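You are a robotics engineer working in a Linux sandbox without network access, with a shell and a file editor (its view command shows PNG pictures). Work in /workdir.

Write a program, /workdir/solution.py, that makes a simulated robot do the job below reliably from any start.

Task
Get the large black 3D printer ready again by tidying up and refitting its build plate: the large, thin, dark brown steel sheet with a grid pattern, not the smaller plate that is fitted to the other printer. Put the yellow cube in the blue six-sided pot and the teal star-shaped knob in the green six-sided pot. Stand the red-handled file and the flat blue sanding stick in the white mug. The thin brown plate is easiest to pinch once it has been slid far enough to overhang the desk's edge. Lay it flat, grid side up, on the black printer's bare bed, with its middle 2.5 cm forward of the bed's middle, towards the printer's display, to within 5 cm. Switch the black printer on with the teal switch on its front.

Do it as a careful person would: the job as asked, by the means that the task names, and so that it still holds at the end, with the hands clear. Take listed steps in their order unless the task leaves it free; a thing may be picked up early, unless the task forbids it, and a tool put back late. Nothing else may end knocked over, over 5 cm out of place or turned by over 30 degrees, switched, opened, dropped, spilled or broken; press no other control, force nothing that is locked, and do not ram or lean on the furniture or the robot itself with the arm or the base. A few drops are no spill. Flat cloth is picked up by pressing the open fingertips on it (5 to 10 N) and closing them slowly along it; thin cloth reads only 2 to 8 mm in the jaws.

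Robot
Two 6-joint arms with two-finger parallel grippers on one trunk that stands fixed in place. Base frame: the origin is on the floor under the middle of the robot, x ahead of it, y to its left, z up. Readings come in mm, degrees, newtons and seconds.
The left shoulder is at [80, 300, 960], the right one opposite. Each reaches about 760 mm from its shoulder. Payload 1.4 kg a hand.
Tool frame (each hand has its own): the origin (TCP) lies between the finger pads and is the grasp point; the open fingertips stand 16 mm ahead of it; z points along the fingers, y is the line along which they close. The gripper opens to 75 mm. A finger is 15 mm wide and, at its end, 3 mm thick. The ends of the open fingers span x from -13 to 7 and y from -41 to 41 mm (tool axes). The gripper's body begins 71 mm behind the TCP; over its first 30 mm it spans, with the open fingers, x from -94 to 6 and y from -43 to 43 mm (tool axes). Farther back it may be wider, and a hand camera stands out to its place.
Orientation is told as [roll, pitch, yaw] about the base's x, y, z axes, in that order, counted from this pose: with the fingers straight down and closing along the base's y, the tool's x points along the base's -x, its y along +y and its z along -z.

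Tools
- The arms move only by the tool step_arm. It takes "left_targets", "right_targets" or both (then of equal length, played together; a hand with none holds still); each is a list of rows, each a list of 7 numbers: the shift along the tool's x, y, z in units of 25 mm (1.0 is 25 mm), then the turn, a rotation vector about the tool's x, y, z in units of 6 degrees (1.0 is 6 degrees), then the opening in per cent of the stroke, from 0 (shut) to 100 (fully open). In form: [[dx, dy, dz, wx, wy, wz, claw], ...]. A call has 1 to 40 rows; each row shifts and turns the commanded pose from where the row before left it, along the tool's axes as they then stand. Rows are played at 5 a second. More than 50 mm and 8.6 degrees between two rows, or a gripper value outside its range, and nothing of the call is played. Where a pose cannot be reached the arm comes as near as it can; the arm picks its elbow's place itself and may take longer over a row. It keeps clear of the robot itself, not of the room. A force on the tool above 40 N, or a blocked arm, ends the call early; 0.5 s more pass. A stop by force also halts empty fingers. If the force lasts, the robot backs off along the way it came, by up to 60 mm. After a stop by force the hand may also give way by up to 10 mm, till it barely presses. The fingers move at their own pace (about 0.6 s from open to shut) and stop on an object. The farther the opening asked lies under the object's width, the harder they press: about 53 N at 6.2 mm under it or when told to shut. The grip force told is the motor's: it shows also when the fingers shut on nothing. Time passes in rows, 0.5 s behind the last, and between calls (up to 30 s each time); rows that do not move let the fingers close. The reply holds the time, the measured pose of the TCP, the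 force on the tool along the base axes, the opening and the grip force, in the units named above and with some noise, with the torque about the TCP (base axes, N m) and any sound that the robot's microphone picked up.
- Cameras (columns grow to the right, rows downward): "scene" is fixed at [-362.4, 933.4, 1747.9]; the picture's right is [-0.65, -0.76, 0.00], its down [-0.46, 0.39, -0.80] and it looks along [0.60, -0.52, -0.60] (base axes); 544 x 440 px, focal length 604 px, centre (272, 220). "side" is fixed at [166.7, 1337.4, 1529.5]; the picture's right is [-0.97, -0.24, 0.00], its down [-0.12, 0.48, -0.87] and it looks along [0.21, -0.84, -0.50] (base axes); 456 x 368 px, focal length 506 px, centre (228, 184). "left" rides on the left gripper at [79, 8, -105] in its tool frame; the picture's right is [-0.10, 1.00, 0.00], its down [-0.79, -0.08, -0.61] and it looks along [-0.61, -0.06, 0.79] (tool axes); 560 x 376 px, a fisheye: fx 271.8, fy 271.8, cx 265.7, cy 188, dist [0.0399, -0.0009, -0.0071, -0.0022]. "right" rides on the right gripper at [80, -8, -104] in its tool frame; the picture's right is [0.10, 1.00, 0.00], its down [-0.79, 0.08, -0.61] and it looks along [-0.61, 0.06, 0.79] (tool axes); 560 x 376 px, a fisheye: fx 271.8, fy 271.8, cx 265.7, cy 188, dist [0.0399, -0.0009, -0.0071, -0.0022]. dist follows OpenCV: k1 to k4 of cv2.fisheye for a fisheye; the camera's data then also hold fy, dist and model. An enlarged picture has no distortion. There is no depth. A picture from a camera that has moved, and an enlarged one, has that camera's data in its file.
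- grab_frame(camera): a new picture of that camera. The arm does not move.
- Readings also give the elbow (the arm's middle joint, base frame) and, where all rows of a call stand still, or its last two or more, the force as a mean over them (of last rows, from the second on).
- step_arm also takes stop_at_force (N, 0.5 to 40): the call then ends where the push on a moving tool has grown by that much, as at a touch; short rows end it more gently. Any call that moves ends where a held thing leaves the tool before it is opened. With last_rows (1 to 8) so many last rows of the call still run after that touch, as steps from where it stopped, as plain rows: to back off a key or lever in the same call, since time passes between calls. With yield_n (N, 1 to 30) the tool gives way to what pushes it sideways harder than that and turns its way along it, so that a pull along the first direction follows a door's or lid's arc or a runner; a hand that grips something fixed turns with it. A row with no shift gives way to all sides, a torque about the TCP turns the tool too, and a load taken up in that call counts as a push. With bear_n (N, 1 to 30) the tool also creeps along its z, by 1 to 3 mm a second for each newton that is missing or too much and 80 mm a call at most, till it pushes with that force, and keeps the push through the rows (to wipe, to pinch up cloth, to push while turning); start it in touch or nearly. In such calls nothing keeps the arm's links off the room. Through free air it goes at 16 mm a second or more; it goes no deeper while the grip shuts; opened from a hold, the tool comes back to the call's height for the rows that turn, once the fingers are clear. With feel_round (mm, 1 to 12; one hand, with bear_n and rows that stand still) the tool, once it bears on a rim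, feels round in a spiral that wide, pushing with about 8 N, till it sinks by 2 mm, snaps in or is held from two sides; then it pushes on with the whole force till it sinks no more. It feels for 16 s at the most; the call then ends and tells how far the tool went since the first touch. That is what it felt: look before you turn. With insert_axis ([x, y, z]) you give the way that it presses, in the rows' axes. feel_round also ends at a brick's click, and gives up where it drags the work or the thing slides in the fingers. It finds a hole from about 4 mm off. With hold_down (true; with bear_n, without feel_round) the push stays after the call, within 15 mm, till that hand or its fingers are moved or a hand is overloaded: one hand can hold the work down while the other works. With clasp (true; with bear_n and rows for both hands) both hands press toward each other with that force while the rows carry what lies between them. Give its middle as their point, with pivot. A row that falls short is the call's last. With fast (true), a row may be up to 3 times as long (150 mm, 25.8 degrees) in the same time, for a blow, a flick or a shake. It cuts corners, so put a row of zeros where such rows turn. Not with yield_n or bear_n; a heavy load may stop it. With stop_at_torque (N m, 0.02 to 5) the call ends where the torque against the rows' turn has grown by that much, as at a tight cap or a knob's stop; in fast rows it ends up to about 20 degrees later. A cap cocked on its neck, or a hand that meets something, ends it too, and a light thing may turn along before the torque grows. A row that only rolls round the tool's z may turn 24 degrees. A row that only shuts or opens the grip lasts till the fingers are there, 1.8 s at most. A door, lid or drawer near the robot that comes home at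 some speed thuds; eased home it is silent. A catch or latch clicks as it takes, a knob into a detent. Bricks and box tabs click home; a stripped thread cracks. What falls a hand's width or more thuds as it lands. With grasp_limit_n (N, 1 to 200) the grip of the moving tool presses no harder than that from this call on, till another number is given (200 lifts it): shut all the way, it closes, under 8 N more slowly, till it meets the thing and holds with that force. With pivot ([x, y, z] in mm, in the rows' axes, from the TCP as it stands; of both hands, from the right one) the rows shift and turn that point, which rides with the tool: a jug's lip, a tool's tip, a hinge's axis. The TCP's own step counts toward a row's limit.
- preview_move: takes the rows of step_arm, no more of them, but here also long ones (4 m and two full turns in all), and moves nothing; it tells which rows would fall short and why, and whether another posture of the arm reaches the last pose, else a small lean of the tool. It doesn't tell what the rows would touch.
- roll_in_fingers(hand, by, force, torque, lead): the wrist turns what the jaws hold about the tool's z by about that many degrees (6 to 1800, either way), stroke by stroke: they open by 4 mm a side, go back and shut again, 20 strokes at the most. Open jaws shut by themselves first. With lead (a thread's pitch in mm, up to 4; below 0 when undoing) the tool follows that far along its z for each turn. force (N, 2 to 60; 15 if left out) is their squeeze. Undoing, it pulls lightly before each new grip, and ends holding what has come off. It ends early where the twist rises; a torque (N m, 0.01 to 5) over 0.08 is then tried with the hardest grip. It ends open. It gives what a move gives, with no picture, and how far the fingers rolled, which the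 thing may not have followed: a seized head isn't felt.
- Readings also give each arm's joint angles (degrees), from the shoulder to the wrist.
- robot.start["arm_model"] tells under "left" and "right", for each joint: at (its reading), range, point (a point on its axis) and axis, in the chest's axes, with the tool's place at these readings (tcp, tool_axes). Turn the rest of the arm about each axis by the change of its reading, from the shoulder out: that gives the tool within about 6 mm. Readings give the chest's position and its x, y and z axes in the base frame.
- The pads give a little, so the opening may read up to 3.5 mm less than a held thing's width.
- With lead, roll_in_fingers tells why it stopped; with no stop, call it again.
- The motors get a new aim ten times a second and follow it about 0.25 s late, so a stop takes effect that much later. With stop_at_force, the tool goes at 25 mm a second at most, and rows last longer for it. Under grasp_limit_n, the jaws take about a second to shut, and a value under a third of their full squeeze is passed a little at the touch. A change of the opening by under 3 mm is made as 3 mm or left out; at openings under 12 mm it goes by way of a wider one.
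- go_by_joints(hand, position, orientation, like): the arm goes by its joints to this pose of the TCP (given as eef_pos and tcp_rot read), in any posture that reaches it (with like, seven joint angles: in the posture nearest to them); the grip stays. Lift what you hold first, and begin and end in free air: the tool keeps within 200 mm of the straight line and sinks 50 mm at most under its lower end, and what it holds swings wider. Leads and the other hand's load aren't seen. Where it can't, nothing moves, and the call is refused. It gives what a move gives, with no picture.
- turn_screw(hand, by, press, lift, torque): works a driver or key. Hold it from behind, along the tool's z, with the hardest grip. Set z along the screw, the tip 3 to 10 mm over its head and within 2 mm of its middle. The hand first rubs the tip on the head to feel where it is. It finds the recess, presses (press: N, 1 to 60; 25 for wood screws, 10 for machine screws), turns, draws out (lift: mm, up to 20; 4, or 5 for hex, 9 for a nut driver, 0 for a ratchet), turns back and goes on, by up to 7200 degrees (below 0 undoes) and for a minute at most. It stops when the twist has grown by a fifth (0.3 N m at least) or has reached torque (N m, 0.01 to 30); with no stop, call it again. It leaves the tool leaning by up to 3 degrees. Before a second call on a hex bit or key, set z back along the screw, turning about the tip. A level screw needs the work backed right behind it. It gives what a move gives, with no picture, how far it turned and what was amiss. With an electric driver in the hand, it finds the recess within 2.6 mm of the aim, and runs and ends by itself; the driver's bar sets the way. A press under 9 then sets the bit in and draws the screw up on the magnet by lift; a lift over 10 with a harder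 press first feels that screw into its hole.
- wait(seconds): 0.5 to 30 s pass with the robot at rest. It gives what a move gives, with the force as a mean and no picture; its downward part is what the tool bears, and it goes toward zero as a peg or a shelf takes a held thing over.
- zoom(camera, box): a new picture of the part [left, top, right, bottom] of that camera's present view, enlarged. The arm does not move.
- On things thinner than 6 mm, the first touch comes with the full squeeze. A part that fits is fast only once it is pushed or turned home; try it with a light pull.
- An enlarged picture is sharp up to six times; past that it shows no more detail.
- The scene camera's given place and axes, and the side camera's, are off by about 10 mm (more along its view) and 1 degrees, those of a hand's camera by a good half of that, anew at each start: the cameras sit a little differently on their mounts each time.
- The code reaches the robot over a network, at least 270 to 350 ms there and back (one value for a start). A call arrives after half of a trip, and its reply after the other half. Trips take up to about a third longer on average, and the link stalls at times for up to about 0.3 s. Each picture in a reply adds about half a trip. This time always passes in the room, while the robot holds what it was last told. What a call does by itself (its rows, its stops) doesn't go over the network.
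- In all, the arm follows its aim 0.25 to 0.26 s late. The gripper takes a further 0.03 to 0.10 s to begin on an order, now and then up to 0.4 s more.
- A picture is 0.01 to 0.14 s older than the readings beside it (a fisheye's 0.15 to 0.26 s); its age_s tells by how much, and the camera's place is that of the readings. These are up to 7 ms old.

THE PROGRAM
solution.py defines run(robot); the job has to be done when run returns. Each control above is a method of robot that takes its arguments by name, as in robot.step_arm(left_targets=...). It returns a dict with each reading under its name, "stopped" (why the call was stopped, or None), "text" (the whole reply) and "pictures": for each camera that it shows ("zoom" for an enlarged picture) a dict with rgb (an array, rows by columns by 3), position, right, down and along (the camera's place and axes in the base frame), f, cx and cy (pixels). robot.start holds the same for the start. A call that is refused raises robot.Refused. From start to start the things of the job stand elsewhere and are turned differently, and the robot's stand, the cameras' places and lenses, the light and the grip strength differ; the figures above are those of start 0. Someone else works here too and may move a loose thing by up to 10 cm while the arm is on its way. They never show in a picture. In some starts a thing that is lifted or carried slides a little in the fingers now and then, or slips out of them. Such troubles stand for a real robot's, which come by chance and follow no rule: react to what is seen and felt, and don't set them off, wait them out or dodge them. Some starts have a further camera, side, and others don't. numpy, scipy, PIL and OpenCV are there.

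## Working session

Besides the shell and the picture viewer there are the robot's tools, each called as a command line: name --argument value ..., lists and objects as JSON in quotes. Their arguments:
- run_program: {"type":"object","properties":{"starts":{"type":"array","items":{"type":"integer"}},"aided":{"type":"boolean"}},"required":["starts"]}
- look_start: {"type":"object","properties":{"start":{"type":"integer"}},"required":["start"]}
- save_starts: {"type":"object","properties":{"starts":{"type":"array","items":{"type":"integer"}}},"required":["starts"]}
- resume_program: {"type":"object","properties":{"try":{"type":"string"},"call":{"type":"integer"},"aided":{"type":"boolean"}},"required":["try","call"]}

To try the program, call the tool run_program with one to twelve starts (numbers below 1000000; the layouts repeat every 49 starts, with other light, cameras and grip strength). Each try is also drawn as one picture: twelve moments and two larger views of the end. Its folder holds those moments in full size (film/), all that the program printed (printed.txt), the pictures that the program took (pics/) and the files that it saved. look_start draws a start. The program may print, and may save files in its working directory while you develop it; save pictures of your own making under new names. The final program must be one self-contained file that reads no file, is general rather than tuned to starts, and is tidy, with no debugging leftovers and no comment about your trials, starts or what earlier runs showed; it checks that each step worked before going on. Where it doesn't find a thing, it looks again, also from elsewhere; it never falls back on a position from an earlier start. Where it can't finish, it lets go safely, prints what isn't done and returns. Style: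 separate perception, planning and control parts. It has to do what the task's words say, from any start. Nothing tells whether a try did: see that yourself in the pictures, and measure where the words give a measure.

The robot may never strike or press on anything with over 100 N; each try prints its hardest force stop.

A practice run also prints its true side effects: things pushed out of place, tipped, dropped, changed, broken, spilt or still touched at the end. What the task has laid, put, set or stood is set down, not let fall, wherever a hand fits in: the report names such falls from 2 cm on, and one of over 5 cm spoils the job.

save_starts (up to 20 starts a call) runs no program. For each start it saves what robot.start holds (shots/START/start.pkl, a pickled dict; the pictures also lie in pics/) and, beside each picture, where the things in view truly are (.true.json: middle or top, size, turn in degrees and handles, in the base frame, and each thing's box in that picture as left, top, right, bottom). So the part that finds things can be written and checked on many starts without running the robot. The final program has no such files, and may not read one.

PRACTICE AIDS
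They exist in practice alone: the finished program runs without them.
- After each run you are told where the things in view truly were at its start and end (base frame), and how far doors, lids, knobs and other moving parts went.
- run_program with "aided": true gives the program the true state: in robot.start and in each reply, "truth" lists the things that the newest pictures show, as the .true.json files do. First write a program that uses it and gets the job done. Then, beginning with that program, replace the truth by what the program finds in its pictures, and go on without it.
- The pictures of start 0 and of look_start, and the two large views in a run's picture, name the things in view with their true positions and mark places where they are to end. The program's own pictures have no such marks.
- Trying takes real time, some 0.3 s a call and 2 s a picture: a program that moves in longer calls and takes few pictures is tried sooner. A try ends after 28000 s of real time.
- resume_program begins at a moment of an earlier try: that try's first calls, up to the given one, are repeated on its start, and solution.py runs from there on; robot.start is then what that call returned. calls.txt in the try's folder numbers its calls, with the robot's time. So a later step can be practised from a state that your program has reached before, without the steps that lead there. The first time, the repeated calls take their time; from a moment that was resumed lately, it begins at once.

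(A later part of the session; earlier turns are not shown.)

View /workdir/v/a.png

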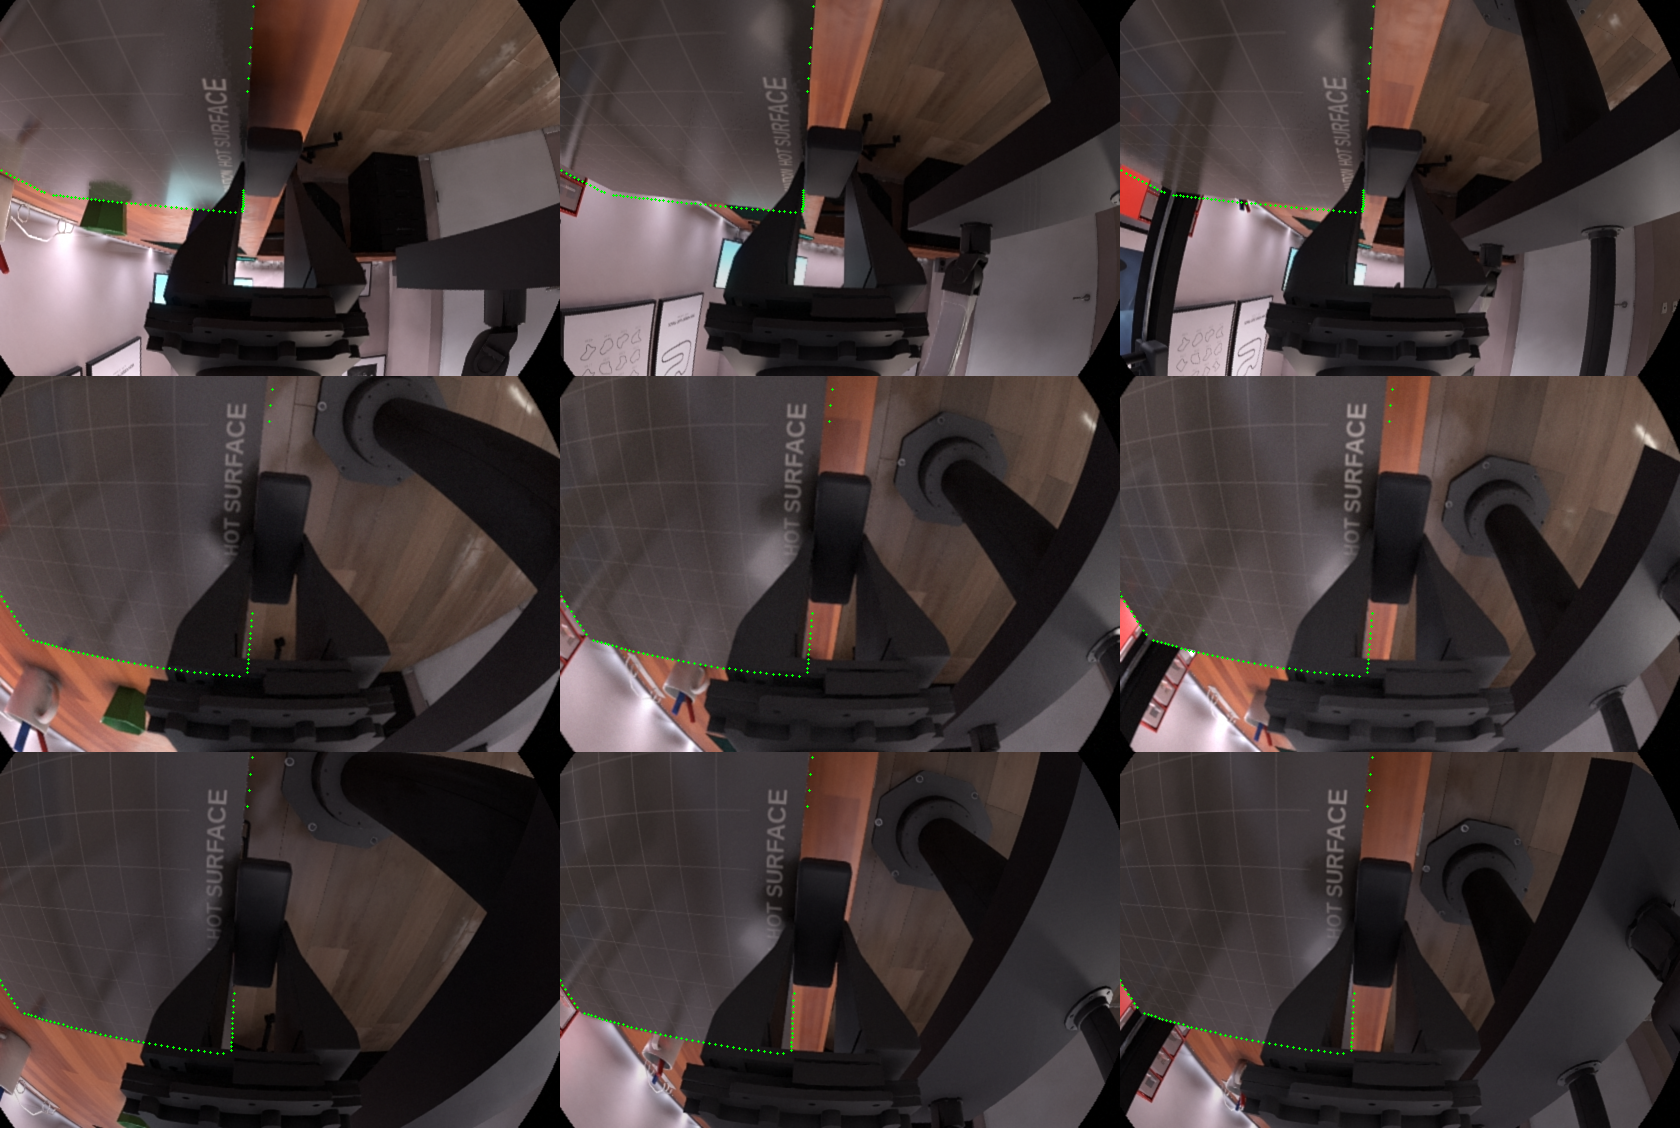

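```bash
cd /workdir && wc -l src/*.py && cat src/00_geometry.py src/10_shapes.py src/20_camera.py
```

```text
  182 src/00_geometry.py
  156 src/10_shapes.py
  267 src/20_camera.py
  311 src/30_things.py
  142 src/40_planning.py
  246 src/45_plans.py
  124 src/50_control.py
  484 src/60_job.py
 1912 total
"""Tidy a 3D printer's build plate, lay it on the printer's bed and switch the printer on.

Units are millimetres and degrees; poses are 4 x 4 matrices in the robot's base frame.
Parts: geometry and known shapes, perception, planning, control, and the job itself.
"""
import itertools
import math
from dataclasses import dataclass, replace

import cv2
import numpy as np
from scipy.ndimage import binary_fill_holes, map_coordinates


class Trouble(Exception):
    """A step did not go as planned."""


# ======================================================================================
# Geometry
# ======================================================================================

UP = np.array([0.0, 0.0, 1.0])
FINGERS_DOWN = np.diag([-1.0, 1.0, -1.0])


def rot(x=0.0, y=0.0, z=0.0):
    """Rotation matrix of a rotation vector."""
    return cv2.Rodrigues(np.radians([x, y, z], dtype=float))[0]


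def rotvec(matrix):
    return np.degrees(cv2.Rodrigues(np.ascontiguousarray(matrix[:3, :3]))[0].ravel())


def pose(position=(0.0, 0.0, 0.0), rotation=None):
    result = np.eye(4)
    result[:3, 3] = position
    if rotation is not None:
        result[:3, :3] = rotation
    return result


def inverse(frame):
    back = frame[:3, :3].T
    return pose(-back @ frame[:3, 3], back)


def apply(frame, points):
    return np.asarray(points, float) @ frame[:3, :3].T + frame[:3, 3]


def shifted(frame, by):
    return pose(frame[:3, 3] + by, frame[:3, :3])


def nudge(six):
    """Small pose from three shifts and a rotation vector."""
    return pose(six[:3], rot(*six[3:]))


def difference(start, end):
    """The six numbers that nudge start onto end, in start's axes."""
    step = inverse(start) @ end
    return np.r_[step[:3, 3], rotvec(step)]


def gap(start, end):
    """Distance between two poses, with a degree counted as five millimetres."""
    step = difference(start, end)
    return max(np.linalg.norm(step[:3]), 5 * np.linalg.norm(step[3:]))


def apart(first, second):
    """Level distance between two poses."""
    return float(np.linalg.norm(first[:2, 3] - second[:2, 3]))


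def between(start, end, part):
    turn = rotvec(start[:3, :3].T @ end[:3, :3])
    return pose(start[:3, 3] + part * (end[:3, 3] - start[:3, 3]), start[:3, :3] @ rot(*(part * turn)))


def hand_axes(yaw, pitch=0.0, lean=0.0):
    """Fingers pitched away from the camera's side and leant along the closing line."""
    return rot(z=yaw) @ rot(x=lean) @ rot(y=-pitch) @ FINGERS_DOWN


def heading(vector):
    return math.degrees(math.atan2(vector[1], vector[0]))


def level(frame, height):
    """The frame put upright at a height, with its place and heading kept."""
    return pose((*frame[:2, 3], height), rot(z=heading(frame[:2, 0])))


def wrap(angle, period=360.0):
    return (angle + period / 2) % period - period / 2


def box_points(xs, ys, zs):
    return np.array(list(itertools.product(xs, ys, zs)), float)


def ring(radius, height, sides):
    angles = np.arange(sides) * 2 * np.pi / sides
    return np.c_[radius * np.cos(angles), radius * np.sin(angles), np.full(sides, float(height))]


class Kinematics:
    """One arm. Joints: azimuth, shoulder, elbow, wrist pitch, wrist bend and roll."""

    SHOULDER_OUT, UPPER_ARM, FOREARM, ELBOW_KINK = 20.0, 264.0, 252.3, 13.7
    WRIST_LINK, HAND_LENGTH, TCP_OFFSET = 74.0, 166.2, 44.2
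    LOW = np.array([-140.0, -88.0, 24.0, -88.0, -88.0, -118.0])
    HIGH = np.array([140.0, 118.0, 175.0, 88.0, 88.0, 118.0])

    def __init__(self, root):
        self.root = np.asarray(root, float)

    def chain(self, joints):
        """Tool pose; elbow, wrist and hand joints; the axis of the wrist's bend."""
        azimuth, shoulder, elbow, pitch, bend, roll = np.radians(joints)
        out = np.array([math.cos(azimuth), math.sin(azimuth), 0.0])
        across = np.array([-out[1], out[0], 0.0])

        def along(angle):
            return math.sin(angle) * out + math.cos(angle) * UP

        link = shoulder + elbow + pitch
        at_elbow = self.root + self.SHOULDER_OUT * out + self.UPPER_ARM * along(shoulder)
        at_wrist = at_elbow + self.FOREARM * along(shoulder + elbow - math.radians(self.ELBOW_KINK))
        at_hand = at_wrist + self.WRIST_LINK * along(link)
        z = math.cos(bend) * along(link) + math.sin(bend) * across
        x0 = along(link + math.pi / 2)
        y0 = math.cos(bend) * across - math.sin(bend) * along(link)
        x = math.cos(roll) * x0 + math.sin(roll) * y0
        y = math.cos(roll) * y0 - math.sin(roll) * x0
        tool = pose(at_hand + self.HAND_LENGTH * z + self.TCP_OFFSET * x, np.array([x, y, z]).T)
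        return tool, (at_elbow, at_wrist, at_hand), x0

    def forward(self, joints):
        return self.chain(joints)[0]

    def solve(self, tool):
        """Joints for a tool pose; the arm is stretched towards one that is too far away."""
        x, y, z = tool[:3, :3].T
        hand = tool[:3, 3] - self.TCP_OFFSET * x - self.HAND_LENGTH * z - self.root
        azimuth = math.atan2(hand[1], hand[0])
        cos, sin = math.cos(azimuth), math.sin(azimuth)
        bend = math.asin(max(-1.0, min(1.0, z[1] * cos - z[0] * sin)))
        link = math.atan2(z[0] * cos + z[1] * sin, z[2]) % (2 * math.pi)
        out = math.hypot(hand[0], hand[1]) - self.SHOULDER_OUT - self.WRIST_LINK * math.sin(link)
        up = hand[2] - self.WRIST_LINK * math.cos(link)
        span, a, b = math.hypot(out, up), self.UPPER_ARM, self.FOREARM
        fold = math.acos(max(-1.0, min(1.0, (span * span - a * a - b * b) / (2 * a * b))))
        shoulder = math.atan2(out, up) - math.atan2(b * math.sin(fold), a + b * math.cos(fold))
        elbow = fold + math.radians(self.ELBOW_KINK)
        x0 = np.array([cos * math.cos(link), sin * math.cos(link), -math.sin(link)])
        roll = math.atan2(-(y @ x0), x @ x0)
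        return np.degrees([azimuth, shoulder, elbow, link - shoulder - elbow, bend, roll])

    def margin(self, joints):
        """Degrees left to the joints' ends; the elbow's end is taken short of the stretched arm."""
        return min((joints - self.LOW).min(), (self.HIGH - joints).min())

    def stretch(self, joints):
        """How sharply the elbow answers a change of reach: 1 when it is square, more as it straightens."""
        return 1 / math.sin(math.radians(np.clip(joints[2] - self.ELBOW_KINK, 10.0, 90.0)))

    def gravity_torques(self, joints):
        """Rough torque of the arm's own weight on the three pitch joints, in N m."""
        azimuth = math.radians(joints[0])
        out = np.array([math.cos(azimuth), math.sin(azimuth), 0.0])
        tool, (elbow, wrist, hand), _ = self.chain(joints)
        e, w, h, t = ((p - self.root) @ out - self.SHOULDER_OUT for p in (elbow, wrist, hand, tool[:3, 3]))
        masses = np.array([1.3, 1.0, 0.85, 0.7])
        places = np.array([e / 2, (e + w) / 2, h, (h + t) / 2])
        return 9.8e-3 * np.array([masses @ places, masses[1:] @ (places[1:] - e), masses[2:] @ (places[2:] - w)])


# ======================================================================================
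# Known shapes
# ======================================================================================

DESK = 740.0              # The world's frame is put where the desk top is seen, at this height.
PLATE_TOP = DESK + 1.0
SHEET_DEPTH, SHEET_WIDTH = 250.0, 300.0
TAB_DEPTH, TAB_WIDTH, TAB_HEIGHT = 25.0, 80.0, 12.0
TAB_X = -(SHEET_DEPTH + TAB_DEPTH) / 2   # The plate's origin is under the middle of its sheet.
FULL_OPENING, TIP = 75.0, 16.0

FINGER_Z = np.array([-53.0, -41.0, -30.0, -25.0, -20.0, -15.0, -10.0, -5.0, 0.0, 5.0, 10.0, 13.0])
FINGER_THICKNESS = np.array([23.7, 19.0, 14.4, 12.5, 10.3, 8.2, 6.6, 5.7, 4.8, 3.8, 2.8, 2.4])
FINGER_FACE = 6.3


def gripper_parts(opening):
    """Convex pieces of the gripper that its own camera sees, in the tool's frame."""
    half = opening / 2
    slices = ((16.0, -4.0, 2.0), (10.0, -15.0, 2.8), (-10.0, -27.0, 6.6), (-30.0, -39.0, 14.4),
              (-53.0, -55.0, 23.7), (-72.0, -70.0, 21.0))
    parts = [box_points((-94.0, 8.0), (-46.0, 46.0), (-100.0, -64.0))]
    for side in (-1, 1):
        rims = [box_points((back, FINGER_FACE), (side * half, side * (half + thick)), (z,))
                for z, back, thick in slices]
        parts += [np.r_[a, b] for a, b in zip(rims, rims[1:])]
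    return parts


def finger_edges(opening):
    """Points along the outer front and back edges of both fingers."""
    z = np.linspace(-53.0, TIP, 24)
    thick = np.interp(z, FINGER_Z, FINGER_THICKNESS)
    back = np.interp(z, (-53, -30, -10, 10, TIP), (-55, -39, -27, -15, -4))
    return np.concatenate([np.c_[x, side * (opening / 2 + share * thick), z]
                           for side in (-1, 1) for x, share in ((np.full(24, FINGER_FACE), 1.0), (back, 0.4))])


def finger_outline(opening):
    """Points on the fingers' outer edges and tips, and the direction in which each edge runs."""
    z = np.linspace(-50.0, 12.0, 32)
    thick = np.interp(z, FINGER_Z, FINGER_THICKNESS)
    points, runs = [], []
    for side in (-1, 1):
        points.append(np.c_[np.full(32, FINGER_FACE), side * (opening / 2 + thick), z])
        runs.append(-side * np.c_[np.zeros(32), side * np.gradient(thick, z), np.ones(32)])
        points.append(np.tile([6.0, side * (opening / 2 + 0.7), 15.3], (4, 1)))
        runs.append(np.tile([0.0, 1.0, 0.0], (4, 1)))
    return np.concatenate(points), np.concatenate(runs)


def plate_outline():
    """Points round the sheet, bar the tab, and the direction in which each edge runs."""
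    x, y = SHEET_DEPTH / 2, SHEET_WIDTH / 2
    corners = np.array([[-x, -y, 0.7], [-x, y, 0.7], [x, y, 0.7], [x, -y, 0.7]])
    points, runs = [], []
    for start, end in zip(corners, np.roll(corners, -1, axis=0)):
        points.append(start + np.linspace(0.03, 0.97, 40)[:, None] * (end - start))
        runs.append(np.tile((end - start) / np.linalg.norm(end - start), (40, 1)))
    points, runs = np.concatenate(points), np.concatenate(runs)
    free = (points[:, 0] > 1 - x) | (np.abs(points[:, 1]) > TAB_WIDTH / 2 + 15)
    return points[free], runs[free]


def drum(radius, low, high, sides=16):
    return np.r_[ring(radius, low, sides), ring(radius, high, sides)]


def knob_parts():
    """Five lobes and the hub."""
    angles = np.radians(np.arange(-36, 37, 9))
    rim = (17.5 + 3 * np.cos(5 * angles))[:, None] * np.c_[np.cos(angles), np.sin(angles)]
    lobe = np.array([(x, y, z) for x, y in (*rim, (0, 0)) for z in (0, 12)])
    return [lobe @ rot(z=turn) for turn in range(0, 360, 72)] + [drum(7.5, 12, 24)]


def file_handle():
    """An oval bar with blunted ends."""
    stations = ((-34.0, 0.69), (-31.8, 1.0), (31.8, 1.0), (34.0, 0.69))
    return np.array([(x, 6.7 * size * y, 6 + 6 * size * z) for x, size in stations for y, z, _ in ring(1, 0, 12)])


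@dataclass(frozen=True, eq=False)
class Kind:
    """What a thing looks like. Its frame lies in its foot; a rod runs along x."""

    name: str
    colour: tuple           # First and last hue and least saturation; empty for a pale thing.
    parts: list             # Convex pieces that have this colour.
    period: float           # The turn after which it looks the same; 0 if its heading is of no concern.
    height: float = 0.0
    radius: float = 0.0     # Round the span below, which together make its footprint.
    span: tuple = (0.0, 0.0)
    width: float = 0.0      # Between the jaws.
    fill: float = 0.75      # The least share of its picture that has its colour.
    face: tuple = ()        # Pieces whose outline is fitted, if not all the parts.
    weights: tuple = ()     # A mix of red, green and blue that rises at that outline, if its tint doesn't do.

    def __eq__(self, other):
        """A thing is the same whichever way up it lies."""
        return isinstance(other, Kind) and self.name == other.name

    def __hash__(self):
        return hash(self.name)

    @property
    def middle(self):
        return np.concatenate(self.parts).mean(axis=0)

    @property
    def is_rod(self):
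        return self.period == 180

    @property
    def balls(self):
        """Balls that enclose it, as rows of x, y, z and radius."""
        radius = self.radius if self.is_rod else self.height / 2 + 3
        return np.array([[x, 0.0, self.height / 2, radius] for x in np.unique(np.linspace(*self.span, 6))])


POT_PARTS, POT_MOUTH, FLOOR = [np.r_[ring(27.0, 0.0, 6), ring(36.0, 56.0, 6)]], 28.5, 4.5
CUBE = Kind("yellow cube", (31, 60, 0.5), [box_points((-12.5, 12.5), (-12.5, 12.5), (0, 25))], 90,
            height=25.0, radius=16.0, width=25.0,
            face=(box_points((-12.3, 12.3), (-12.3, 12.3), (25,)),), weights=(0, -1, 0))
KNOB = Kind("teal knob", (160, 203, 0.36), knob_parts(), 72, height=24.0, radius=20.0, width=15.0, weights=(1, -1, 0))
STICK = Kind("sanding stick", (212, 245, 0.38), [box_points((-70, 70), (-9, 9), (0.5, 6.7))], 180,
             height=7.0, radius=9.0, span=(-70.0, 70.0), width=18.0)
FILE = Kind("file", (345, 6, 0.5), [file_handle()], 180,
            height=12.0, radius=7.0, span=(-35.0, 125.0), width=14.0, weights=(-1, 2, -1))
BLUE_POT = Kind("blue pot", (212, 335, 0.22), POT_PARTS, 60, height=56.0, radius=36.0)
GREEN_POT = Kind("green pot", (33, 158, 0.2), POT_PARTS, 60, height=56.0, radius=36.0)
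MUG = Kind("white mug", (), [np.r_[ring(34.5, 0.0, 24), drum(39.3, 5.0, 95.0, 24)]], 0,
           height=95.0, radius=39.0, fill=0.9, weights=(0.65, 0, -1.3))
MUG_HANDLE_REACH, MUG_HANDLE_TOP = 78.0, 85.0
LEANING = pose((-29.0, 0.0, FLOOR), rot(y=-57))   # In the mug's frame, with x up along a rod that rests on the rim.
HOLDERS = {CUBE: BLUE_POT, KNOB: GREEN_POT, FILE: MUG, STICK: MUG}

# How a thing may come to lie after a fall: the knob tipped on to its hub, the stick on its edge.
TUMBLED = (replace(KNOB, parts=[apply(pose((8.7, 0, 21.5), rot(y=-134)), part) for part in KNOB.parts],
                   period=360, height=36.0, width=39.0, fill=0.58),
           replace(STICK, parts=[box_points((-70, 70), (-3.2, 3.2), (0, 17))], height=17.0, width=4.5, fill=0.5))

# The printer's frame lies on the desk under its switch when that is off; x runs towards its back.
PANEL = pose((0.0, 0.0, 54.0), rot(y=-64.5))      # At the switch, with z out of the panel and x up along it.
SWITCH_TRAVEL, SWITCH_WIDTH, SWITCH_HEIGHT = 14.0, 8.0, 12.0
PRINTER = Kind("black printer", (), [apply(PANEL, box_points((-14, 26), (-152.5, -68.5), (-SWITCH_HEIGHT / 2,)))], 0,
               fill=0.9, weights=(0, -1, 0))      # It is known by its pale display.
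DESK_EDGE, PRINTER_SIDE, UPRIGHTS_FRONT = -100.0, 48.0, 237.0
BED_FRONT, BED_Y, BED_HEIGHT, SHEET_GOAL_X = 160.0, -132.0, 145.0, 260.0
PRINTER_PANEL = ((-7, 40), (-312, PRINTER_SIDE), (0, 90))
PRINTER_BED = ((BED_FRONT, 415), (-287, 23), (0, BED_HEIGHT))
PRINTER_BOXES = (((30, 425), (-312, PRINTER_SIDE), (0, 98)), ((70, 425), (-225, -40), (0, 115)),
                 ((UPRIGHTS_FRONT, 285), (67, 116), (0, 600)), ((UPRIGHTS_FRONT, 285), (-380, -331), (0, 600)),
                 ((195, 285), (-400, 135), (425, 600)), ((165, 240), (-305, -220), (395, 500)),
                 ((-40, 180), (-620, -420), (0, 220)), ((400, 600), (130, 365), (0, 240)),
                 ((520, 700), (-800, 1500), (0, 900)))    # Base, rails, frame and head; the spool, drawers and wall.
# ======================================================================================
# Perception: pictures and self-calibration
# ======================================================================================


def jacobian(function, at, step=0.01):
    here = function(at)
    return here, np.array([(function(at + change) - here) / step for change in step * np.eye(len(at))]).T


def robust_fit(residuals, start, prior, scale, rounds=3):
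    """Least squares that discounts outliers, drawn to zero by the prior's information."""
    values = np.array(start, float)
    for _ in range(rounds):
        errors, slopes = jacobian(residuals, values)
        weights = 1 / (scale ** 2 + errors ** 2)
        information = slopes.T @ (weights[:, None] * slopes)
        values -= np.linalg.solve(information + prior, slopes.T @ (weights * errors) + prior @ values)
    return values, information


class Lens:
    """A hand camera's fisheye; pixel centres have whole coordinates."""

    def __init__(self, picture):
        self.focal, self.bend = picture["f"], np.array(picture["dist"])
        self.centre = np.array([picture["cx"], picture["cy"]]) - 0.5
        self.shape = picture["rgb"].shape[:2]
        offsets = np.dstack(np.meshgrid(np.arange(self.shape[1]), np.arange(self.shape[0]))) - self.centre
        radius = np.linalg.norm(offsets, axis=-1) + 1e-9
        angles = np.linspace(0.0, 1.4, 500)
        angle = np.interp(radius, self.radius(angles), angles)
        self.rays = np.dstack([offsets * (np.sin(angle) / radius)[..., None], np.cos(angle)])
        self.lit = angle < 1.03

    def radius(self, angle):
        capped = np.minimum(angle, 1.4) ** 2
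        return self.focal * angle * np.polyval([*self.bend[::-1], 1.0], capped)

    def project(self, points):
        aside = np.hypot(points[..., 0], points[..., 1]) + 1e-9
        scale = self.radius(np.arctan2(aside, points[..., 2])) / aside
        return points[..., :2] * scale[..., None] + self.centre

    def paint(self, parts):
        """Mask of convex parts that are given in the camera's frame."""
        mask = np.zeros(self.shape, np.uint8)
        for part in parts:
            middles = (part[:, None] + part[None, ::max(1, len(part) // 8)]).reshape(-1, 3) / 2
            hull = cv2.convexHull(np.round(16 * self.project(np.r_[part, middles])).astype(np.int32))
            cv2.fillConvexPoly(mask, hull, 1, shift=4)
        return mask > 0


def grown(mask, pixels):
    disc = cv2.getStructuringElement(cv2.MORPH_ELLIPSE, (2 * pixels + 1, 2 * pixels + 1))
    return cv2.dilate(mask.astype(np.uint8), disc) > 0


def sample(image, pixels, outside=0.0):
    return map_coordinates(image, [pixels[..., 1], pixels[..., 0]], order=1, cval=outside, output=np.float32)


class View:
    """A hand camera's picture, with its estimated pose and the pixels that the gripper leaves free."""

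    def __init__(self, side, lens, rgb, joints, opening):
        self.side, self.lens, self.joints, self.opening = side, lens, joints, opening
        self.rgb = cv2.GaussianBlur(rgb.astype(np.float32), (0, 0), 0.7)
        self.warmth = self.rgb[..., 0] - self.rgb[..., 2]
        self.hue, self.saturation, self.value = cv2.split(cv2.cvtColor(self.rgb, cv2.COLOR_RGB2HSV))
        warm = self.coloured(4, 26, 0.33) & (self.warmth > 28)
        self.light, self.wood_warmth, wood_saturation = (
            float(np.median(image[warm])) if warm.sum() > 500 else usual
            for image, usual in ((self.value, 130.0), (self.warmth, 80.0), (self.saturation, 0.6)))
        self.grey = self.saturation < max(0.36, wood_saturation - 0.21)
        self.wood, self.pale = warm & ~self.grey, self.grey & (self.value > 0.45 * self.light)
        self.pose = self.mount = self.free = None
        self.saw_plate = False

    def place(self, camera, mount):
        self.pose, self.mount = camera, mount
        gripper = self.lens.paint([apply(inverse(mount), part) for part in gripper_parts(self.opening)])
        self.free = self.lens.lit & ~grown(gripper, 3)

    def hide(self, parts):
        self.free = self.free & ~grown(self.paint(parts), 4)

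    def coloured(self, first_hue, last_hue, saturation, value=18):
        return (((self.hue - first_hue) % 360 <= (last_hue - first_hue) % 360)
                & (self.saturation > saturation) & (self.value > value))

    def project(self, points):
        return self.lens.project(apply(inverse(self.pose), points))

    def paint(self, parts):
        back = inverse(self.pose)
        return self.lens.paint([apply(back, part) for part in parts])

    def shows(self, points):
        """The share of the points that lie in the free part of the picture."""
        return float(np.mean(sample(self.free, self.project(points))))

    def hit(self, rays, height):
        """Where rays, given in the camera's frame, meet a level plane."""
        rays = rays @ self.pose[:3, :3].T
        reach = (height - self.pose[2, 3]) / np.minimum(rays[..., 2], -0.01)
        return self.pose[:3, 3] + rays * reach[..., None]


@dataclass
class Fit:
    """Result of fitting an outline: six numbers, their information, and which points showed and fitted."""

    change: np.ndarray
    information: np.ndarray
    shown: np.ndarray
    good: np.ndarray

    @property
    def share(self):
        return self.good.sum() / max(1, self.shown.sum())


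def fit_outline(lens, image, free, outline, camera_at, spread, reaches, least_rise=18.0):
    """Lay an outline on the image's rises; camera_at turns the fit's numbers into the camera's pose."""
    points, runs = outline
    prior, change = np.linalg.inv(spread), np.zeros(6)

    def pixels(six, of):
        return lens.project(apply(inverse(camera_at(six)), of))

    for reach in reaches:
        places = pixels(change, points)
        along = pixels(change, points + 0.5 * runs) - places
        outward = np.c_[along[:, 1], -along[:, 0]] / (np.linalg.norm(along, axis=1)[:, None] + 1e-9)
        steps = np.arange(-reach - 1.5, reach + 1.6, 0.5)
        line = places[:, None] + steps[None, :, None] * outward[:, None]
        values = np.where(sample(free, line) > 0.99, sample(image, line), np.nan)
        rise = np.nan_to_num(values[:, 4:] - values[:, :-4])
        top = np.argmax(rise[:, 1:-1], axis=1) + 1
        before, peak, after = (rise[np.arange(len(top)), top + k] for k in (-1, 0, 1))
        offsets = steps[top + 2] + 0.25 * np.clip((before - after) / (before - 2 * peak + after - 1e-6), -2, 2)
        edges = places + offsets[:, None] * outward
        found, shown = (peak > least_rise) & (before > 0) & (after > 0), sample(free, places) > 0.99
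        if found.sum() < 12:
            return Fit(change, np.zeros((6, 6)), shown, np.zeros_like(found))

        def misses(six):
            return np.sum((pixels(six, points) - edges) * outward, axis=1)

        change, information = robust_fit(lambda six: misses(six)[found], change, prior, max(0.5, reach / 7))
    return Fit(change, information, shown, found & shown & (np.abs(misses(change)) < 0.9))


def sides_found(outline, fit):
    return int(np.sum(np.unique(outline[1][fit.good], axis=0, return_counts=True)[1] >= 8))


class Calibration:
    """Kalman filter for both arms' errors and the plate's pose, fed by the plate's and fingers' outlines.

    An arm's numbers: joint offsets (6), camera mount (6), sag (3), shift (3) and tilt (2) of its root.
    The shift is counted at the tool in the rest posture, where the readings are off by little but a turn.
    """

    ARM_MEAN = np.r_[0.0, -0.6, np.zeros(10), 0.06, 0.06, 0.25, 0.0, 0.0, 1.7, 0.0, -0.6]
    ARM_SPREAD = np.r_[0.7, 1.2, 1.2, 2.8, 1.8, 2.8, [5.0] * 3, [0.7] * 3, 0.05, 0.08, 0.3, 5.0, 5.0, 7.0, 0.6, 0.6]
    VIEW_NOISE = np.diag(np.r_[[1.0] * 3, [0.18] * 3] ** 2)
    SLOTS = {"left": slice(0, 20), "right": slice(20, 40)}
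    PLATE = slice(40, 43)
    REST = np.array([0.0, 27.0, 93.0, 60.0, 0.0, 0.0])

    def __init__(self, kinematics, mounts):
        self.kinematics, self.mounts = kinematics, mounts
        self.state = np.r_[self.ARM_MEAN, self.ARM_MEAN, np.zeros(3)]
        self.spread = np.diag(np.r_[self.ARM_SPREAD, self.ARM_SPREAD, np.ones(3)] ** 2)
        self.levers = jacobian(lambda joints: kinematics["left"].forward(joints)[:3, 3], self.REST)[1]

    def _root(self, side, errors):
        root = self.kinematics[side].root
        return pose(root + errors[15:18] - self.levers @ errors[:6], rot(*errors[18:20])) @ pose(-root)

    def _offsets(self, side, errors, joints):
        return errors[:6] + np.r_[0.0, errors[12:15] * self.kinematics[side].gravity_torques(joints), 0.0, 0.0]

    def tool(self, side, joints, state=None):
        """True pose of the tool at these joint readings."""
        errors = (self.state if state is None else state)[self.SLOTS[side]]
        return self._root(side, errors) @ self.kinematics[side].forward(joints + self._offsets(side, errors, joints))

    def joints(self, side, tool):
        """Joint readings for a true pose, and the room left to the arm's limits there."""
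        errors, arm = self.state[self.SLOTS[side]], self.kinematics[side]
        true = arm.solve(inverse(self._root(side, errors)) @ tool)
        joints = true - self._offsets(side, errors, true)
        return joints, min(arm.margin(joints), arm.margin(arm.solve(tool)) + 4)

    def mount(self, side, state=None):
        return self.mounts[side] @ nudge((self.state if state is None else state)[self.SLOTS[side]][6:12])

    def camera(self, side, joints, state=None):
        return self.tool(side, joints, state) @ self.mount(side, state)

    def plate(self, state=None):
        x, y, yaw = (self.state if state is None else state)[self.PLATE]
        return pose((x, y, DESK), rot(z=yaw))

    def put_plate(self, frame, shift=25.0, turn=6.0):
        """Forget what was known of the plate, and take it to lie about here."""
        self.state[self.PLATE] = *frame[:2, 3], heading(frame[:2, 0])
        self.spread[self.PLATE, :] = self.spread[:, self.PLATE] = 0.0
        self.spread[self.PLATE, self.PLATE] = np.diag([shift ** 2, shift ** 2, turn ** 2])

    def expect(self, predict, noise):
        """A pose that depends on the state, and the covariance of a nudge on it."""
        frame = predict(self.state)
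        _, slopes = jacobian(lambda state: difference(frame, predict(state)), self.state)
        return frame, slopes @ self.spread @ slopes.T + noise

    def learn(self, predict, noise, measured, information):
        state, noise = self.state, noise + np.linalg.inv(information + 1e-7 * np.eye(6))
        for _ in range(2):
            miss, slopes = jacobian(lambda trial: difference(measured, predict(trial)), state)
            gain = self.spread @ slopes.T @ np.linalg.inv(slopes @ self.spread @ slopes.T + noise)
            state = self.state + gain @ (slopes @ (state - self.state) - miss)
        keep = np.eye(len(state)) - gain @ slopes
        self.state, self.spread = state, keep @ self.spread @ keep.T + gain @ noise @ gain.T

    def use_fingers(self, views):
        """Find the camera's place on the hand from views of the open fingers against the desk."""
        side, lens, noise = views[0].side, views[0].lens, np.diag(np.r_[[0.5] * 3, [0.1] * 3] ** 2)
        warmest = np.max([view.warmth for view in views], axis=0)

        def predict(state):
            return self.mount(side, state)

        mount, spread = self.expect(predict, noise)
        fit = fit_outline(lens, warmest, lens.lit, finger_outline(views[0].opening),
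                          lambda six: mount @ nudge(six), spread, (26, 14, 8, 4, 2))
        if fit.share > 0.55:
            self.learn(predict, noise, mount @ nudge(fit.change), fit.information)
        return fit.share > 0.55

    def use_plate(self, view):
        """Refine everything by the plate's outline, if the view shows it where it should be."""
        def predict(state):
            return inverse(self.plate(state)) @ self.camera(view.side, view.joints, state)

        camera, spread = self.expect(predict, self.VIEW_NOISE)
        doubt = math.sqrt(np.trace(spread[:3, :3]) + 16 * np.trace(spread[3:, 3:]))
        reaches = [reach for reach in (26, 15, 8) if reach < 2.2 * doubt] + [5, 3, 2]
        outline = plate_outline()
        fit = fit_outline(view.lens, view.warmth, view.free, outline, lambda six: camera @ nudge(six), spread, reaches,
                          least_rise=min(18.0, 0.25 * view.wood_warmth))
        view.saw_plate = (fit.good.sum() >= 30 and fit.share > 0.5 and sides_found(outline, fit) >= 2 + (doubt > 45)
                          and fit.change @ np.linalg.solve(spread, fit.change) < 45)
        if view.saw_plate:
            fitted = camera @ nudge(fit.change)
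            self.learn(predict, self.VIEW_NOISE, fitted, fit.information)
            view.place(self.plate() @ fitted, self.mount(view.side))
        return view.saw_plate

    def place(self, view):
        view.place(self.camera(view.side, view.joints), self.mount(view.side))
```

```bash
cd /workdir && cat src/30_things.py
```

```text
# ======================================================================================
# Perception: things
# ======================================================================================

PLAIN_BLADE = 100.0
LEAN_HEADINGS = np.arange(0, 360, 6)
LYING = np.diag(np.array([25.0, 25.0, 0.05, 0.05, 0.05, 20.0]) ** 2)
STANDING_FAST = np.diag(np.array([25.0, 25.0, 2.0, 0.3, 0.3, 2.0]) ** 2)


def silhouette(parts, eye):
    """Points on the outline of convex parts as seen from the eye, and the direction in which it runs."""
    along = np.concatenate(parts).mean(axis=0) - eye
    right = np.cross(along, (0.3, 0.7, 0.1))
    axes = np.array([axis / np.linalg.norm(axis) for axis in (right, np.cross(along, right), along)])

    def flat(points):
        seen = (points - eye) @ axes.T
        return np.float32(1000 * seen[:, :2] / seen[:, 2:])

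    hulls = [part[cv2.convexHull(flat(part), returnPoints=False).ravel()] for part in parts]
    points, runs = [], []
    for hull in hulls:
        others = [flat(other) for other in hulls if other is not hull]
        for start, end in zip(hull, np.roll(hull, -1, axis=0)):
            count = math.ceil(np.linalg.norm(end - start) / 2.5)
            edge = start + (np.arange(count)[:, None] + 0.5) / count * (end - start)
            for point, place in zip(edge, flat(edge).tolist()):
                if all(cv2.pointPolygonTest(other, place, False) < 0 for other in others):
                    points.append(point)
                    runs.append((end - start) / np.linalg.norm(end - start))
    return np.array(points), np.array(runs)


def colour_mask(view, kind):
    return (binary_fill_holes(view.coloured(*kind.colour)) if kind.colour else view.pale) & view.free


def painted(view, kind, frame):
    return view.paint([apply(frame, part) for part in kind.parts]) & view.free


def fit_thing(view, kind, frame, spread=LYING):
    """Refine a thing's pose by its outline; give the pose and a quality from 0 to 1."""
    mask = colour_mask(view, kind)
    own = mask & painted(view, kind, frame)
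    if own.sum() < 25:
        return frame, 0.0
    if kind.weights:
        unlike = view.rgb @ np.float32(kind.weights)
    else:
        tint = np.median(view.rgb[own], axis=0)
        unlike = np.linalg.norm(np.cross(view.rgb, tint / np.linalg.norm(tint)), axis=-1)
    for reaches in ((12, 8), (5, 3), (2,)):
        camera = inverse(frame) @ view.pose
        fit = fit_outline(view.lens, unlike, view.free, silhouette(kind.face or kind.parts, camera[:3, 3]),
                          lambda six: inverse(nudge(six)) @ camera, spread, reaches, least_rise=7.0)
        frame = frame @ nudge(fit.change)
    body = painted(view, kind, frame)
    filled = (mask & body).sum() / max(1, body.sum())
    quality = fit.share * min(1.0, filled / kind.fill) ** 2 * min(1.0, fit.shown.mean() / 0.5)
    if kind is MUG:
        around = grown(body, 9) & ~grown(body, 3) & view.free
        quality *= min(1.0, (around & view.wood).sum() / max(1, around.sum()) / 0.55) ** 2
    if kind.is_rod:
        end = kind.parts[0][:, 0].max()
        beyond = box_points((-end - 11, -end - 7, end + 7, end + 11), (0,), (kind.height / 2,))
        quality *= 1 - 1.2 * sample(mask, view.project(apply(frame, beyond))).mean()
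    return frame, quality


def colour_spots(view, kind, foot):
    """Rough poses of a thing from the patches of its colour."""
    mask = cv2.morphologyEx(colour_mask(view, kind).astype(np.uint8), cv2.MORPH_OPEN, np.ones((3, 3), np.uint8))
    count, labels, stats, _ = cv2.connectedComponentsWithStats(mask)
    for label in range(1, count):
        if stats[label, cv2.CC_STAT_AREA] < 40:
            continue
        hits = view.hit(view.lens.rays[labels == label], foot + kind.middle[2])
        centre = (hits.mean(axis=0) + np.median(hits, axis=0)) / 2
        if kind.is_rod:
            along = np.r_[np.linalg.eigh(np.cov(hits[:, :2].T))[1][:, 1], 0.0]
            half = kind.parts[0][:, 0].max()
            ends = np.percentile((hits - centre) @ along, (0.5, 99.5)) + (half, -half)
            frames = [pose(centre + end * along, rot(z=heading(along))) @ pose(-kind.middle) for end in ends]
        else:
            frames = [pose(centre, rot(z=turn)) @ pose(-kind.middle) for turn in np.arange(0, kind.period or 1, 24)]
        if np.linalg.norm(centre - view.pose[:3, 3]) < 750:
            yield from (frame for frame in frames if 0.3 < len(hits) / max(1, painted(view, kind, frame).sum()) < 2.2)


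def mug_spots(view):
    """Rough poses of upright pale cylinders with wood beside and before them."""
    grid = np.array([(x, y, DESK) for x in range(250, 1000, 8) for y in range(-100, 850, 8)])
    away = (grid - view.pose[:3, 3]) * (1, 1, 0)
    away /= np.linalg.norm(away, axis=1, keepdims=True) + 1e-9
    aside = np.cross(away, UP)

    def share(mask, offsets):
        points = [grid + a * aside + b * away + c * UP for a, b, c in offsets]
        return sample(mask & view.free, view.project(np.array(points))).mean(axis=0)

    inside = share(view.pale, [*itertools.product((-28, 0, 28), (0,), (10, 45, 80)), (0, -28, 5), (0, 28, 90)])
    outside = share(view.wood, [*itertools.product((-48, 48), (0,), (0, 40, 80)),
                                (0, -48, 0), (-34, -34, 0), (34, -34, 0)])
    score = inside * outside
    for _ in range(2):
        best = grid[score.argmax()]
        if score.max() > 0.35:
            yield pose(best)
        score[np.linalg.norm(grid - best, axis=1) < 25] = 0.0


def blade_contrast(view, frame):
    """How plainly a file's blade shows as a stripe ahead of its handle; just plainly enough if that is out of view."""
    grid = box_points(np.arange(42.0, 118.0, 3.0), np.arange(-10.0, 10.1, 1.0), (6.0,)).reshape(-1, 21, 3)
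    pixels = view.project(apply(frame, grid))
    rows = (sample(view.free, pixels) > 0.99).all(axis=1)
    if rows.sum() < 4:
        return PLAIN_BLADE
    colours = np.dstack([sample(view.rgb[..., channel], pixels[rows]) for channel in range(3)])
    steps = np.median(np.diff(colours, axis=1), axis=0)
    return float(np.abs(steps).sum() - np.abs(steps.sum(axis=0)).sum())


def with_blade(view, frame, before):
    """Turn a file's frame so that x points along its blade; None if no blade can be there."""
    ways = [frame, frame @ pose(rotation=rot(z=180))]
    contrasts = [blade_contrast(view, way) for way in ways]
    low, high = sorted(contrasts)
    if before is not None and not low < PLAIN_BLADE <= high:
        way = min(ways, key=lambda way: gap(before, way))
        if gap(before, way) < (30 if high < PLAIN_BLADE else 160):
            return way
    return ways[contrasts.index(high)] if high >= max(PLAIN_BLADE, 1.5 * low) else None


def find(view, kind, before=None, within=math.inf):
    """Pose and quality of the best match for a thing that stands on the desk or the plate."""
    foot = PLATE_TOP if kind in HOLDERS else DESK
    starts = mug_spots(view) if kind is MUG else colour_spots(view, kind, foot)
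    if before is not None:
        starts = itertools.chain([level(before, foot)], (start for start in starts if apart(start, before) < within))
    best, most = None, 0.0
    for start in starts:
        frame, quality = fit_thing(view, kind, start, STANDING_FAST if kind is PRINTER else LYING)
        if kind is FILE:
            frame = with_blade(view, frame, before)
        elif before is not None and kind.period:
            turn = difference(before, frame)[5]
            frame = frame @ pose(rotation=rot(z=wrap(turn, kind.period) - turn))
        if frame is not None and quality > most:
            best, most = frame, quality
        if most > 0.85:
            break
    return best, most


def shows_inside(view, kind, frame):
    """Whether a thing's colour shows in the mouth of its holder, which stands at the frame."""
    holder = HOLDERS[kind]
    mouth = drum(holder.radius, holder.height, holder.height + 12) if holder is MUG else ring(27.0, holder.height, 16)
    region = view.paint([apply(frame, mouth)])
    return (colour_mask(view, kind) & region).sum() > (0.012 if holder is MUG else 0.025) * region.sum() > 0


def hides_contents(view, holder, frame):
    """Whether a pot is seen from so low that its wall covers what lies in it."""
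    eye = view.pose[:3, 3] - frame[:3, 3]
    return holder is not MUG and math.hypot(*eye[:2]) > 0.6 * eye[2]


def lean_scores(view, kind, mug):
    """For each heading, how well the view agrees with a rod that leans that way out of the mug."""
    mask, length, scores = colour_mask(view, kind), np.ptp(kind.span), []
    for turn in LEAN_HEADINGS:
        rod = pose(mug[:3, 3], rot(z=turn)) @ LEANING
        aside = np.cross(rod[:3, 0], apply(rod, (length, 0, 0)) - view.pose[:3, 3])

        def share(start, end, offsets):
            line = apply(rod, box_points(np.linspace(start, end, 12), (0,), (0,)))
            points = [line + offset * aside / np.linalg.norm(aside) for offset in offsets]
            return sample(mask, view.project(np.array(points))).mean()

        flanks = max(share(106, length, (side * 13, side * 17)) for side in (-1, 1))
        scores.append(share(106, length - 5, (-3, 0, 3)) - flanks - 0.6 * share(length + 5, length + 17, (-3, 0, 3)))
    return np.maximum(scores, 0.0)


def hidden_by_mug(view, rod, kind, mug):
    """Whether the mug's wall shows where it should, and a rod that has been let down does not pass before it."""
    grid = box_points(kind.span[1] - np.arange(0.0, 110.0, 3.0), (-16, 0, 16), (kind.height / 2,)).reshape(-1, 3, 3)
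    pixels = view.project(apply(rod, grid))
    wall = ~grown(~view.paint([apply(mug, drum(MUG.radius, 0, MUG.height))]), 22) & view.lens.lit
    rows = pixels[(sample(wall, pixels) > 0.99).all(axis=1)]
    left, middle, right = sample(view.rgb[..., 1], rows).T
    stripe = middle < 0.72 * np.minimum(left, right)
    return (view.grey & wall).sum() >= 0.85 * wall.sum() and stripe.sum() < max(4, 0.8 * len(stripe))


def switch_travel(view, printer):
    """How far the teal switch stands from its off position, or None if it does not show."""
    panel = printer @ PANEL
    camera = inverse(panel) @ view.pose
    rays = view.lens.rays[colour_mask(view, KNOB)] @ camera[:3, :3].T
    hits = camera[:3, 3] + rays * ((1.0 - camera[2, 3]) / np.minimum(rays[:, 2:], -0.01))
    near = hits[(np.abs(hits[:, 0]) < 16) & (np.abs(hits[:, 1] + SWITCH_TRAVEL / 2) < 22)]
    return -float(near[:, 1].mean()) if len(near) > 30 else None


def plate_spots(view):
    """Rough poses of dark rectangles of the plate's size that have wood round them, the best first."""
    cell, cells = 5.0, 260
    depth, width = round(SHEET_DEPTH / cell), round(SHEET_WIDTH / cell)
    offsets = np.dstack([cell * (np.moveaxis(np.indices((cells, cells)), 0, -1) - cells / 2), np.zeros((cells, cells))])
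    dark = view.grey & (view.value > 0.24 * view.light)
    spots = []
    for yaw in np.arange(-40.0, 41.0, 4.0):
        grid = apply(pose((500.0, 100.0, DESK), rot(z=yaw)), offsets)
        pixels = view.project(grid)
        sheet, wood, free = (sample(mask & view.free, pixels) for mask in (dark, view.wood, view.free))
        sides = []
        for axis, half, size in ((0, depth // 2, (width, 1)), (1, width // 2, (1, depth))):
            for sign in (-1, 1):
                edge = np.roll(sheet, sign * 2, axis) * np.roll(wood, -sign, axis)
                edge = cv2.dilate(edge, np.ones((3, 3), np.uint8))
                sides.append(np.roll(cv2.blur(edge, size), -sign * half, axis))
        score = np.sqrt(sides).mean(axis=0) - 2 * cv2.blur(free - sheet, (width - 6, depth - 6))
        spots.append((score.max(), pose(grid[np.unravel_index(score.argmax(), score.shape)], rot(z=yaw))))
    return [frame for score, frame in sorted(spots, key=lambda spot: -spot[0])[:3] if score > 0.25]


def plate_on_bed(view, expected):
    """Pose of the plate on the black bed, by its brighter outline; None if it does not show there."""
    camera, outline = inverse(expected) @ view.pose, plate_outline()
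    fit = fit_outline(view.lens, -view.rgb[..., 1], view.free, outline, lambda six: inverse(nudge(six)) @ camera,
                      np.diag(np.array([20.0, 12.0, 3.0, 0.4, 0.4, 3.0]) ** 2), (20, 12, 7, 4, 2), least_rise=5.0)
    return expected @ nudge(fit.change) if fit.good.sum() >= 30 and sides_found(outline, fit) >= 2 else None


class Frames(dict):
    def __missing__(self, kind):
        raise Trouble(f"the {kind.name} has not been found")


class Scene:
    """The latest pose of each thing, as the views have shown it."""

    SURE, STILL_THERE = 0.52, 0.38

    def __init__(self, calibration):
        self.calibration, self.frames, self.stowed = calibration, Frames(), set()
        self.shapes = {}        # Each thing's kind, or its tumbled form if it lies so.
        self.plate_on_desk, self.surveying = False, True
        self.lean_votes = np.zeros(len(LEAN_HEADINGS))

    @property
    def lean(self):
        """The heading towards which a rod leans out of the mug, or None if that is not known."""
        return LEAN_HEADINGS[self.lean_votes.argmax()] if self.lean_votes.max() > 0.25 else None

    def take(self, view):
        """Refine the calibration and the view's pose by the plate, and follow the plate if it has moved."""
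        calibration = self.calibration
        if self.plate_on_desk and not calibration.use_plate(view):
            if view.shows(apply(calibration.plate(), plate_outline()[0])) > 0.6:
                self.refit_plate(view, plate_spots(view))

    def refit_plate(self, view, frames):
        """Fit the plate afresh, from each of these rough poses in turn; tell whether it was found."""
        calibration = self.calibration
        kept = calibration.state.copy(), calibration.spread.copy()
        for frame in frames:
            calibration.put_plate(frame)
            if calibration.use_plate(view):
                self.plate_on_desk = True
                return True
        calibration.state, calibration.spread = kept
        return False

    def notice(self, kind, views, within=math.inf):
        """Take the best sighting of a thing in the views; tell whether there is one."""
        before, best, to_beat = self.frames.get(kind), None, 0.0
        for shape in (kind, *(tumbled for tumbled in TUMBLED if tumbled == kind)):
            frame, quality = max((find(view, shape, before, within) for view in views), key=lambda seen: seen[1])
            stayed = quality > self.STILL_THERE and self.shapes.get(kind) is shape and apart(frame, before) < 6
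            if (stayed or quality > self.SURE) and quality > to_beat and not self.in_furniture(kind, frame):
                best, to_beat = (frame, shape), quality + 0.12
            if to_beat > 0.9:
                break
        if best is None:
            return False
        self.frames[kind], self.shapes[kind] = best
        if kind is MUG:
            for rod in self.stowed & {FILE, STICK}:
                self.lean_votes = 0.6 * self.lean_votes + lean_scores(views[-1], rod, self.frames[MUG])
        return True

    def in_furniture(self, kind, frame):
        """Whether a sighting must be false, as it lies within the printer or what stands round it."""
        if kind is PRINTER or PRINTER not in self.frames:
            return False
        place = apply(inverse(self.frames[PRINTER]), frame[:3, 3] + (kind.radius / 2, 0, 20))
        return any(all(low < at < high for at, (low, high) in zip(place, box)) for box in PRINTER_BOXES)

    def on_plate(self):
        """The things that, as far as is known, still lie on the plate."""
        places = {kind: apply(inverse(self.calibration.plate()) @ self.frames[kind], [(x, 0, 0) for x in kind.span])
                  for kind in HOLDERS if kind in self.frames and kind not in self.stowed}
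        return [kind for kind, ends in places.items()
                if (np.abs(ends[:, :2]) < (SHEET_DEPTH / 2 + 15, SHEET_WIDTH / 2 + 15)).all(axis=1).any()]
```

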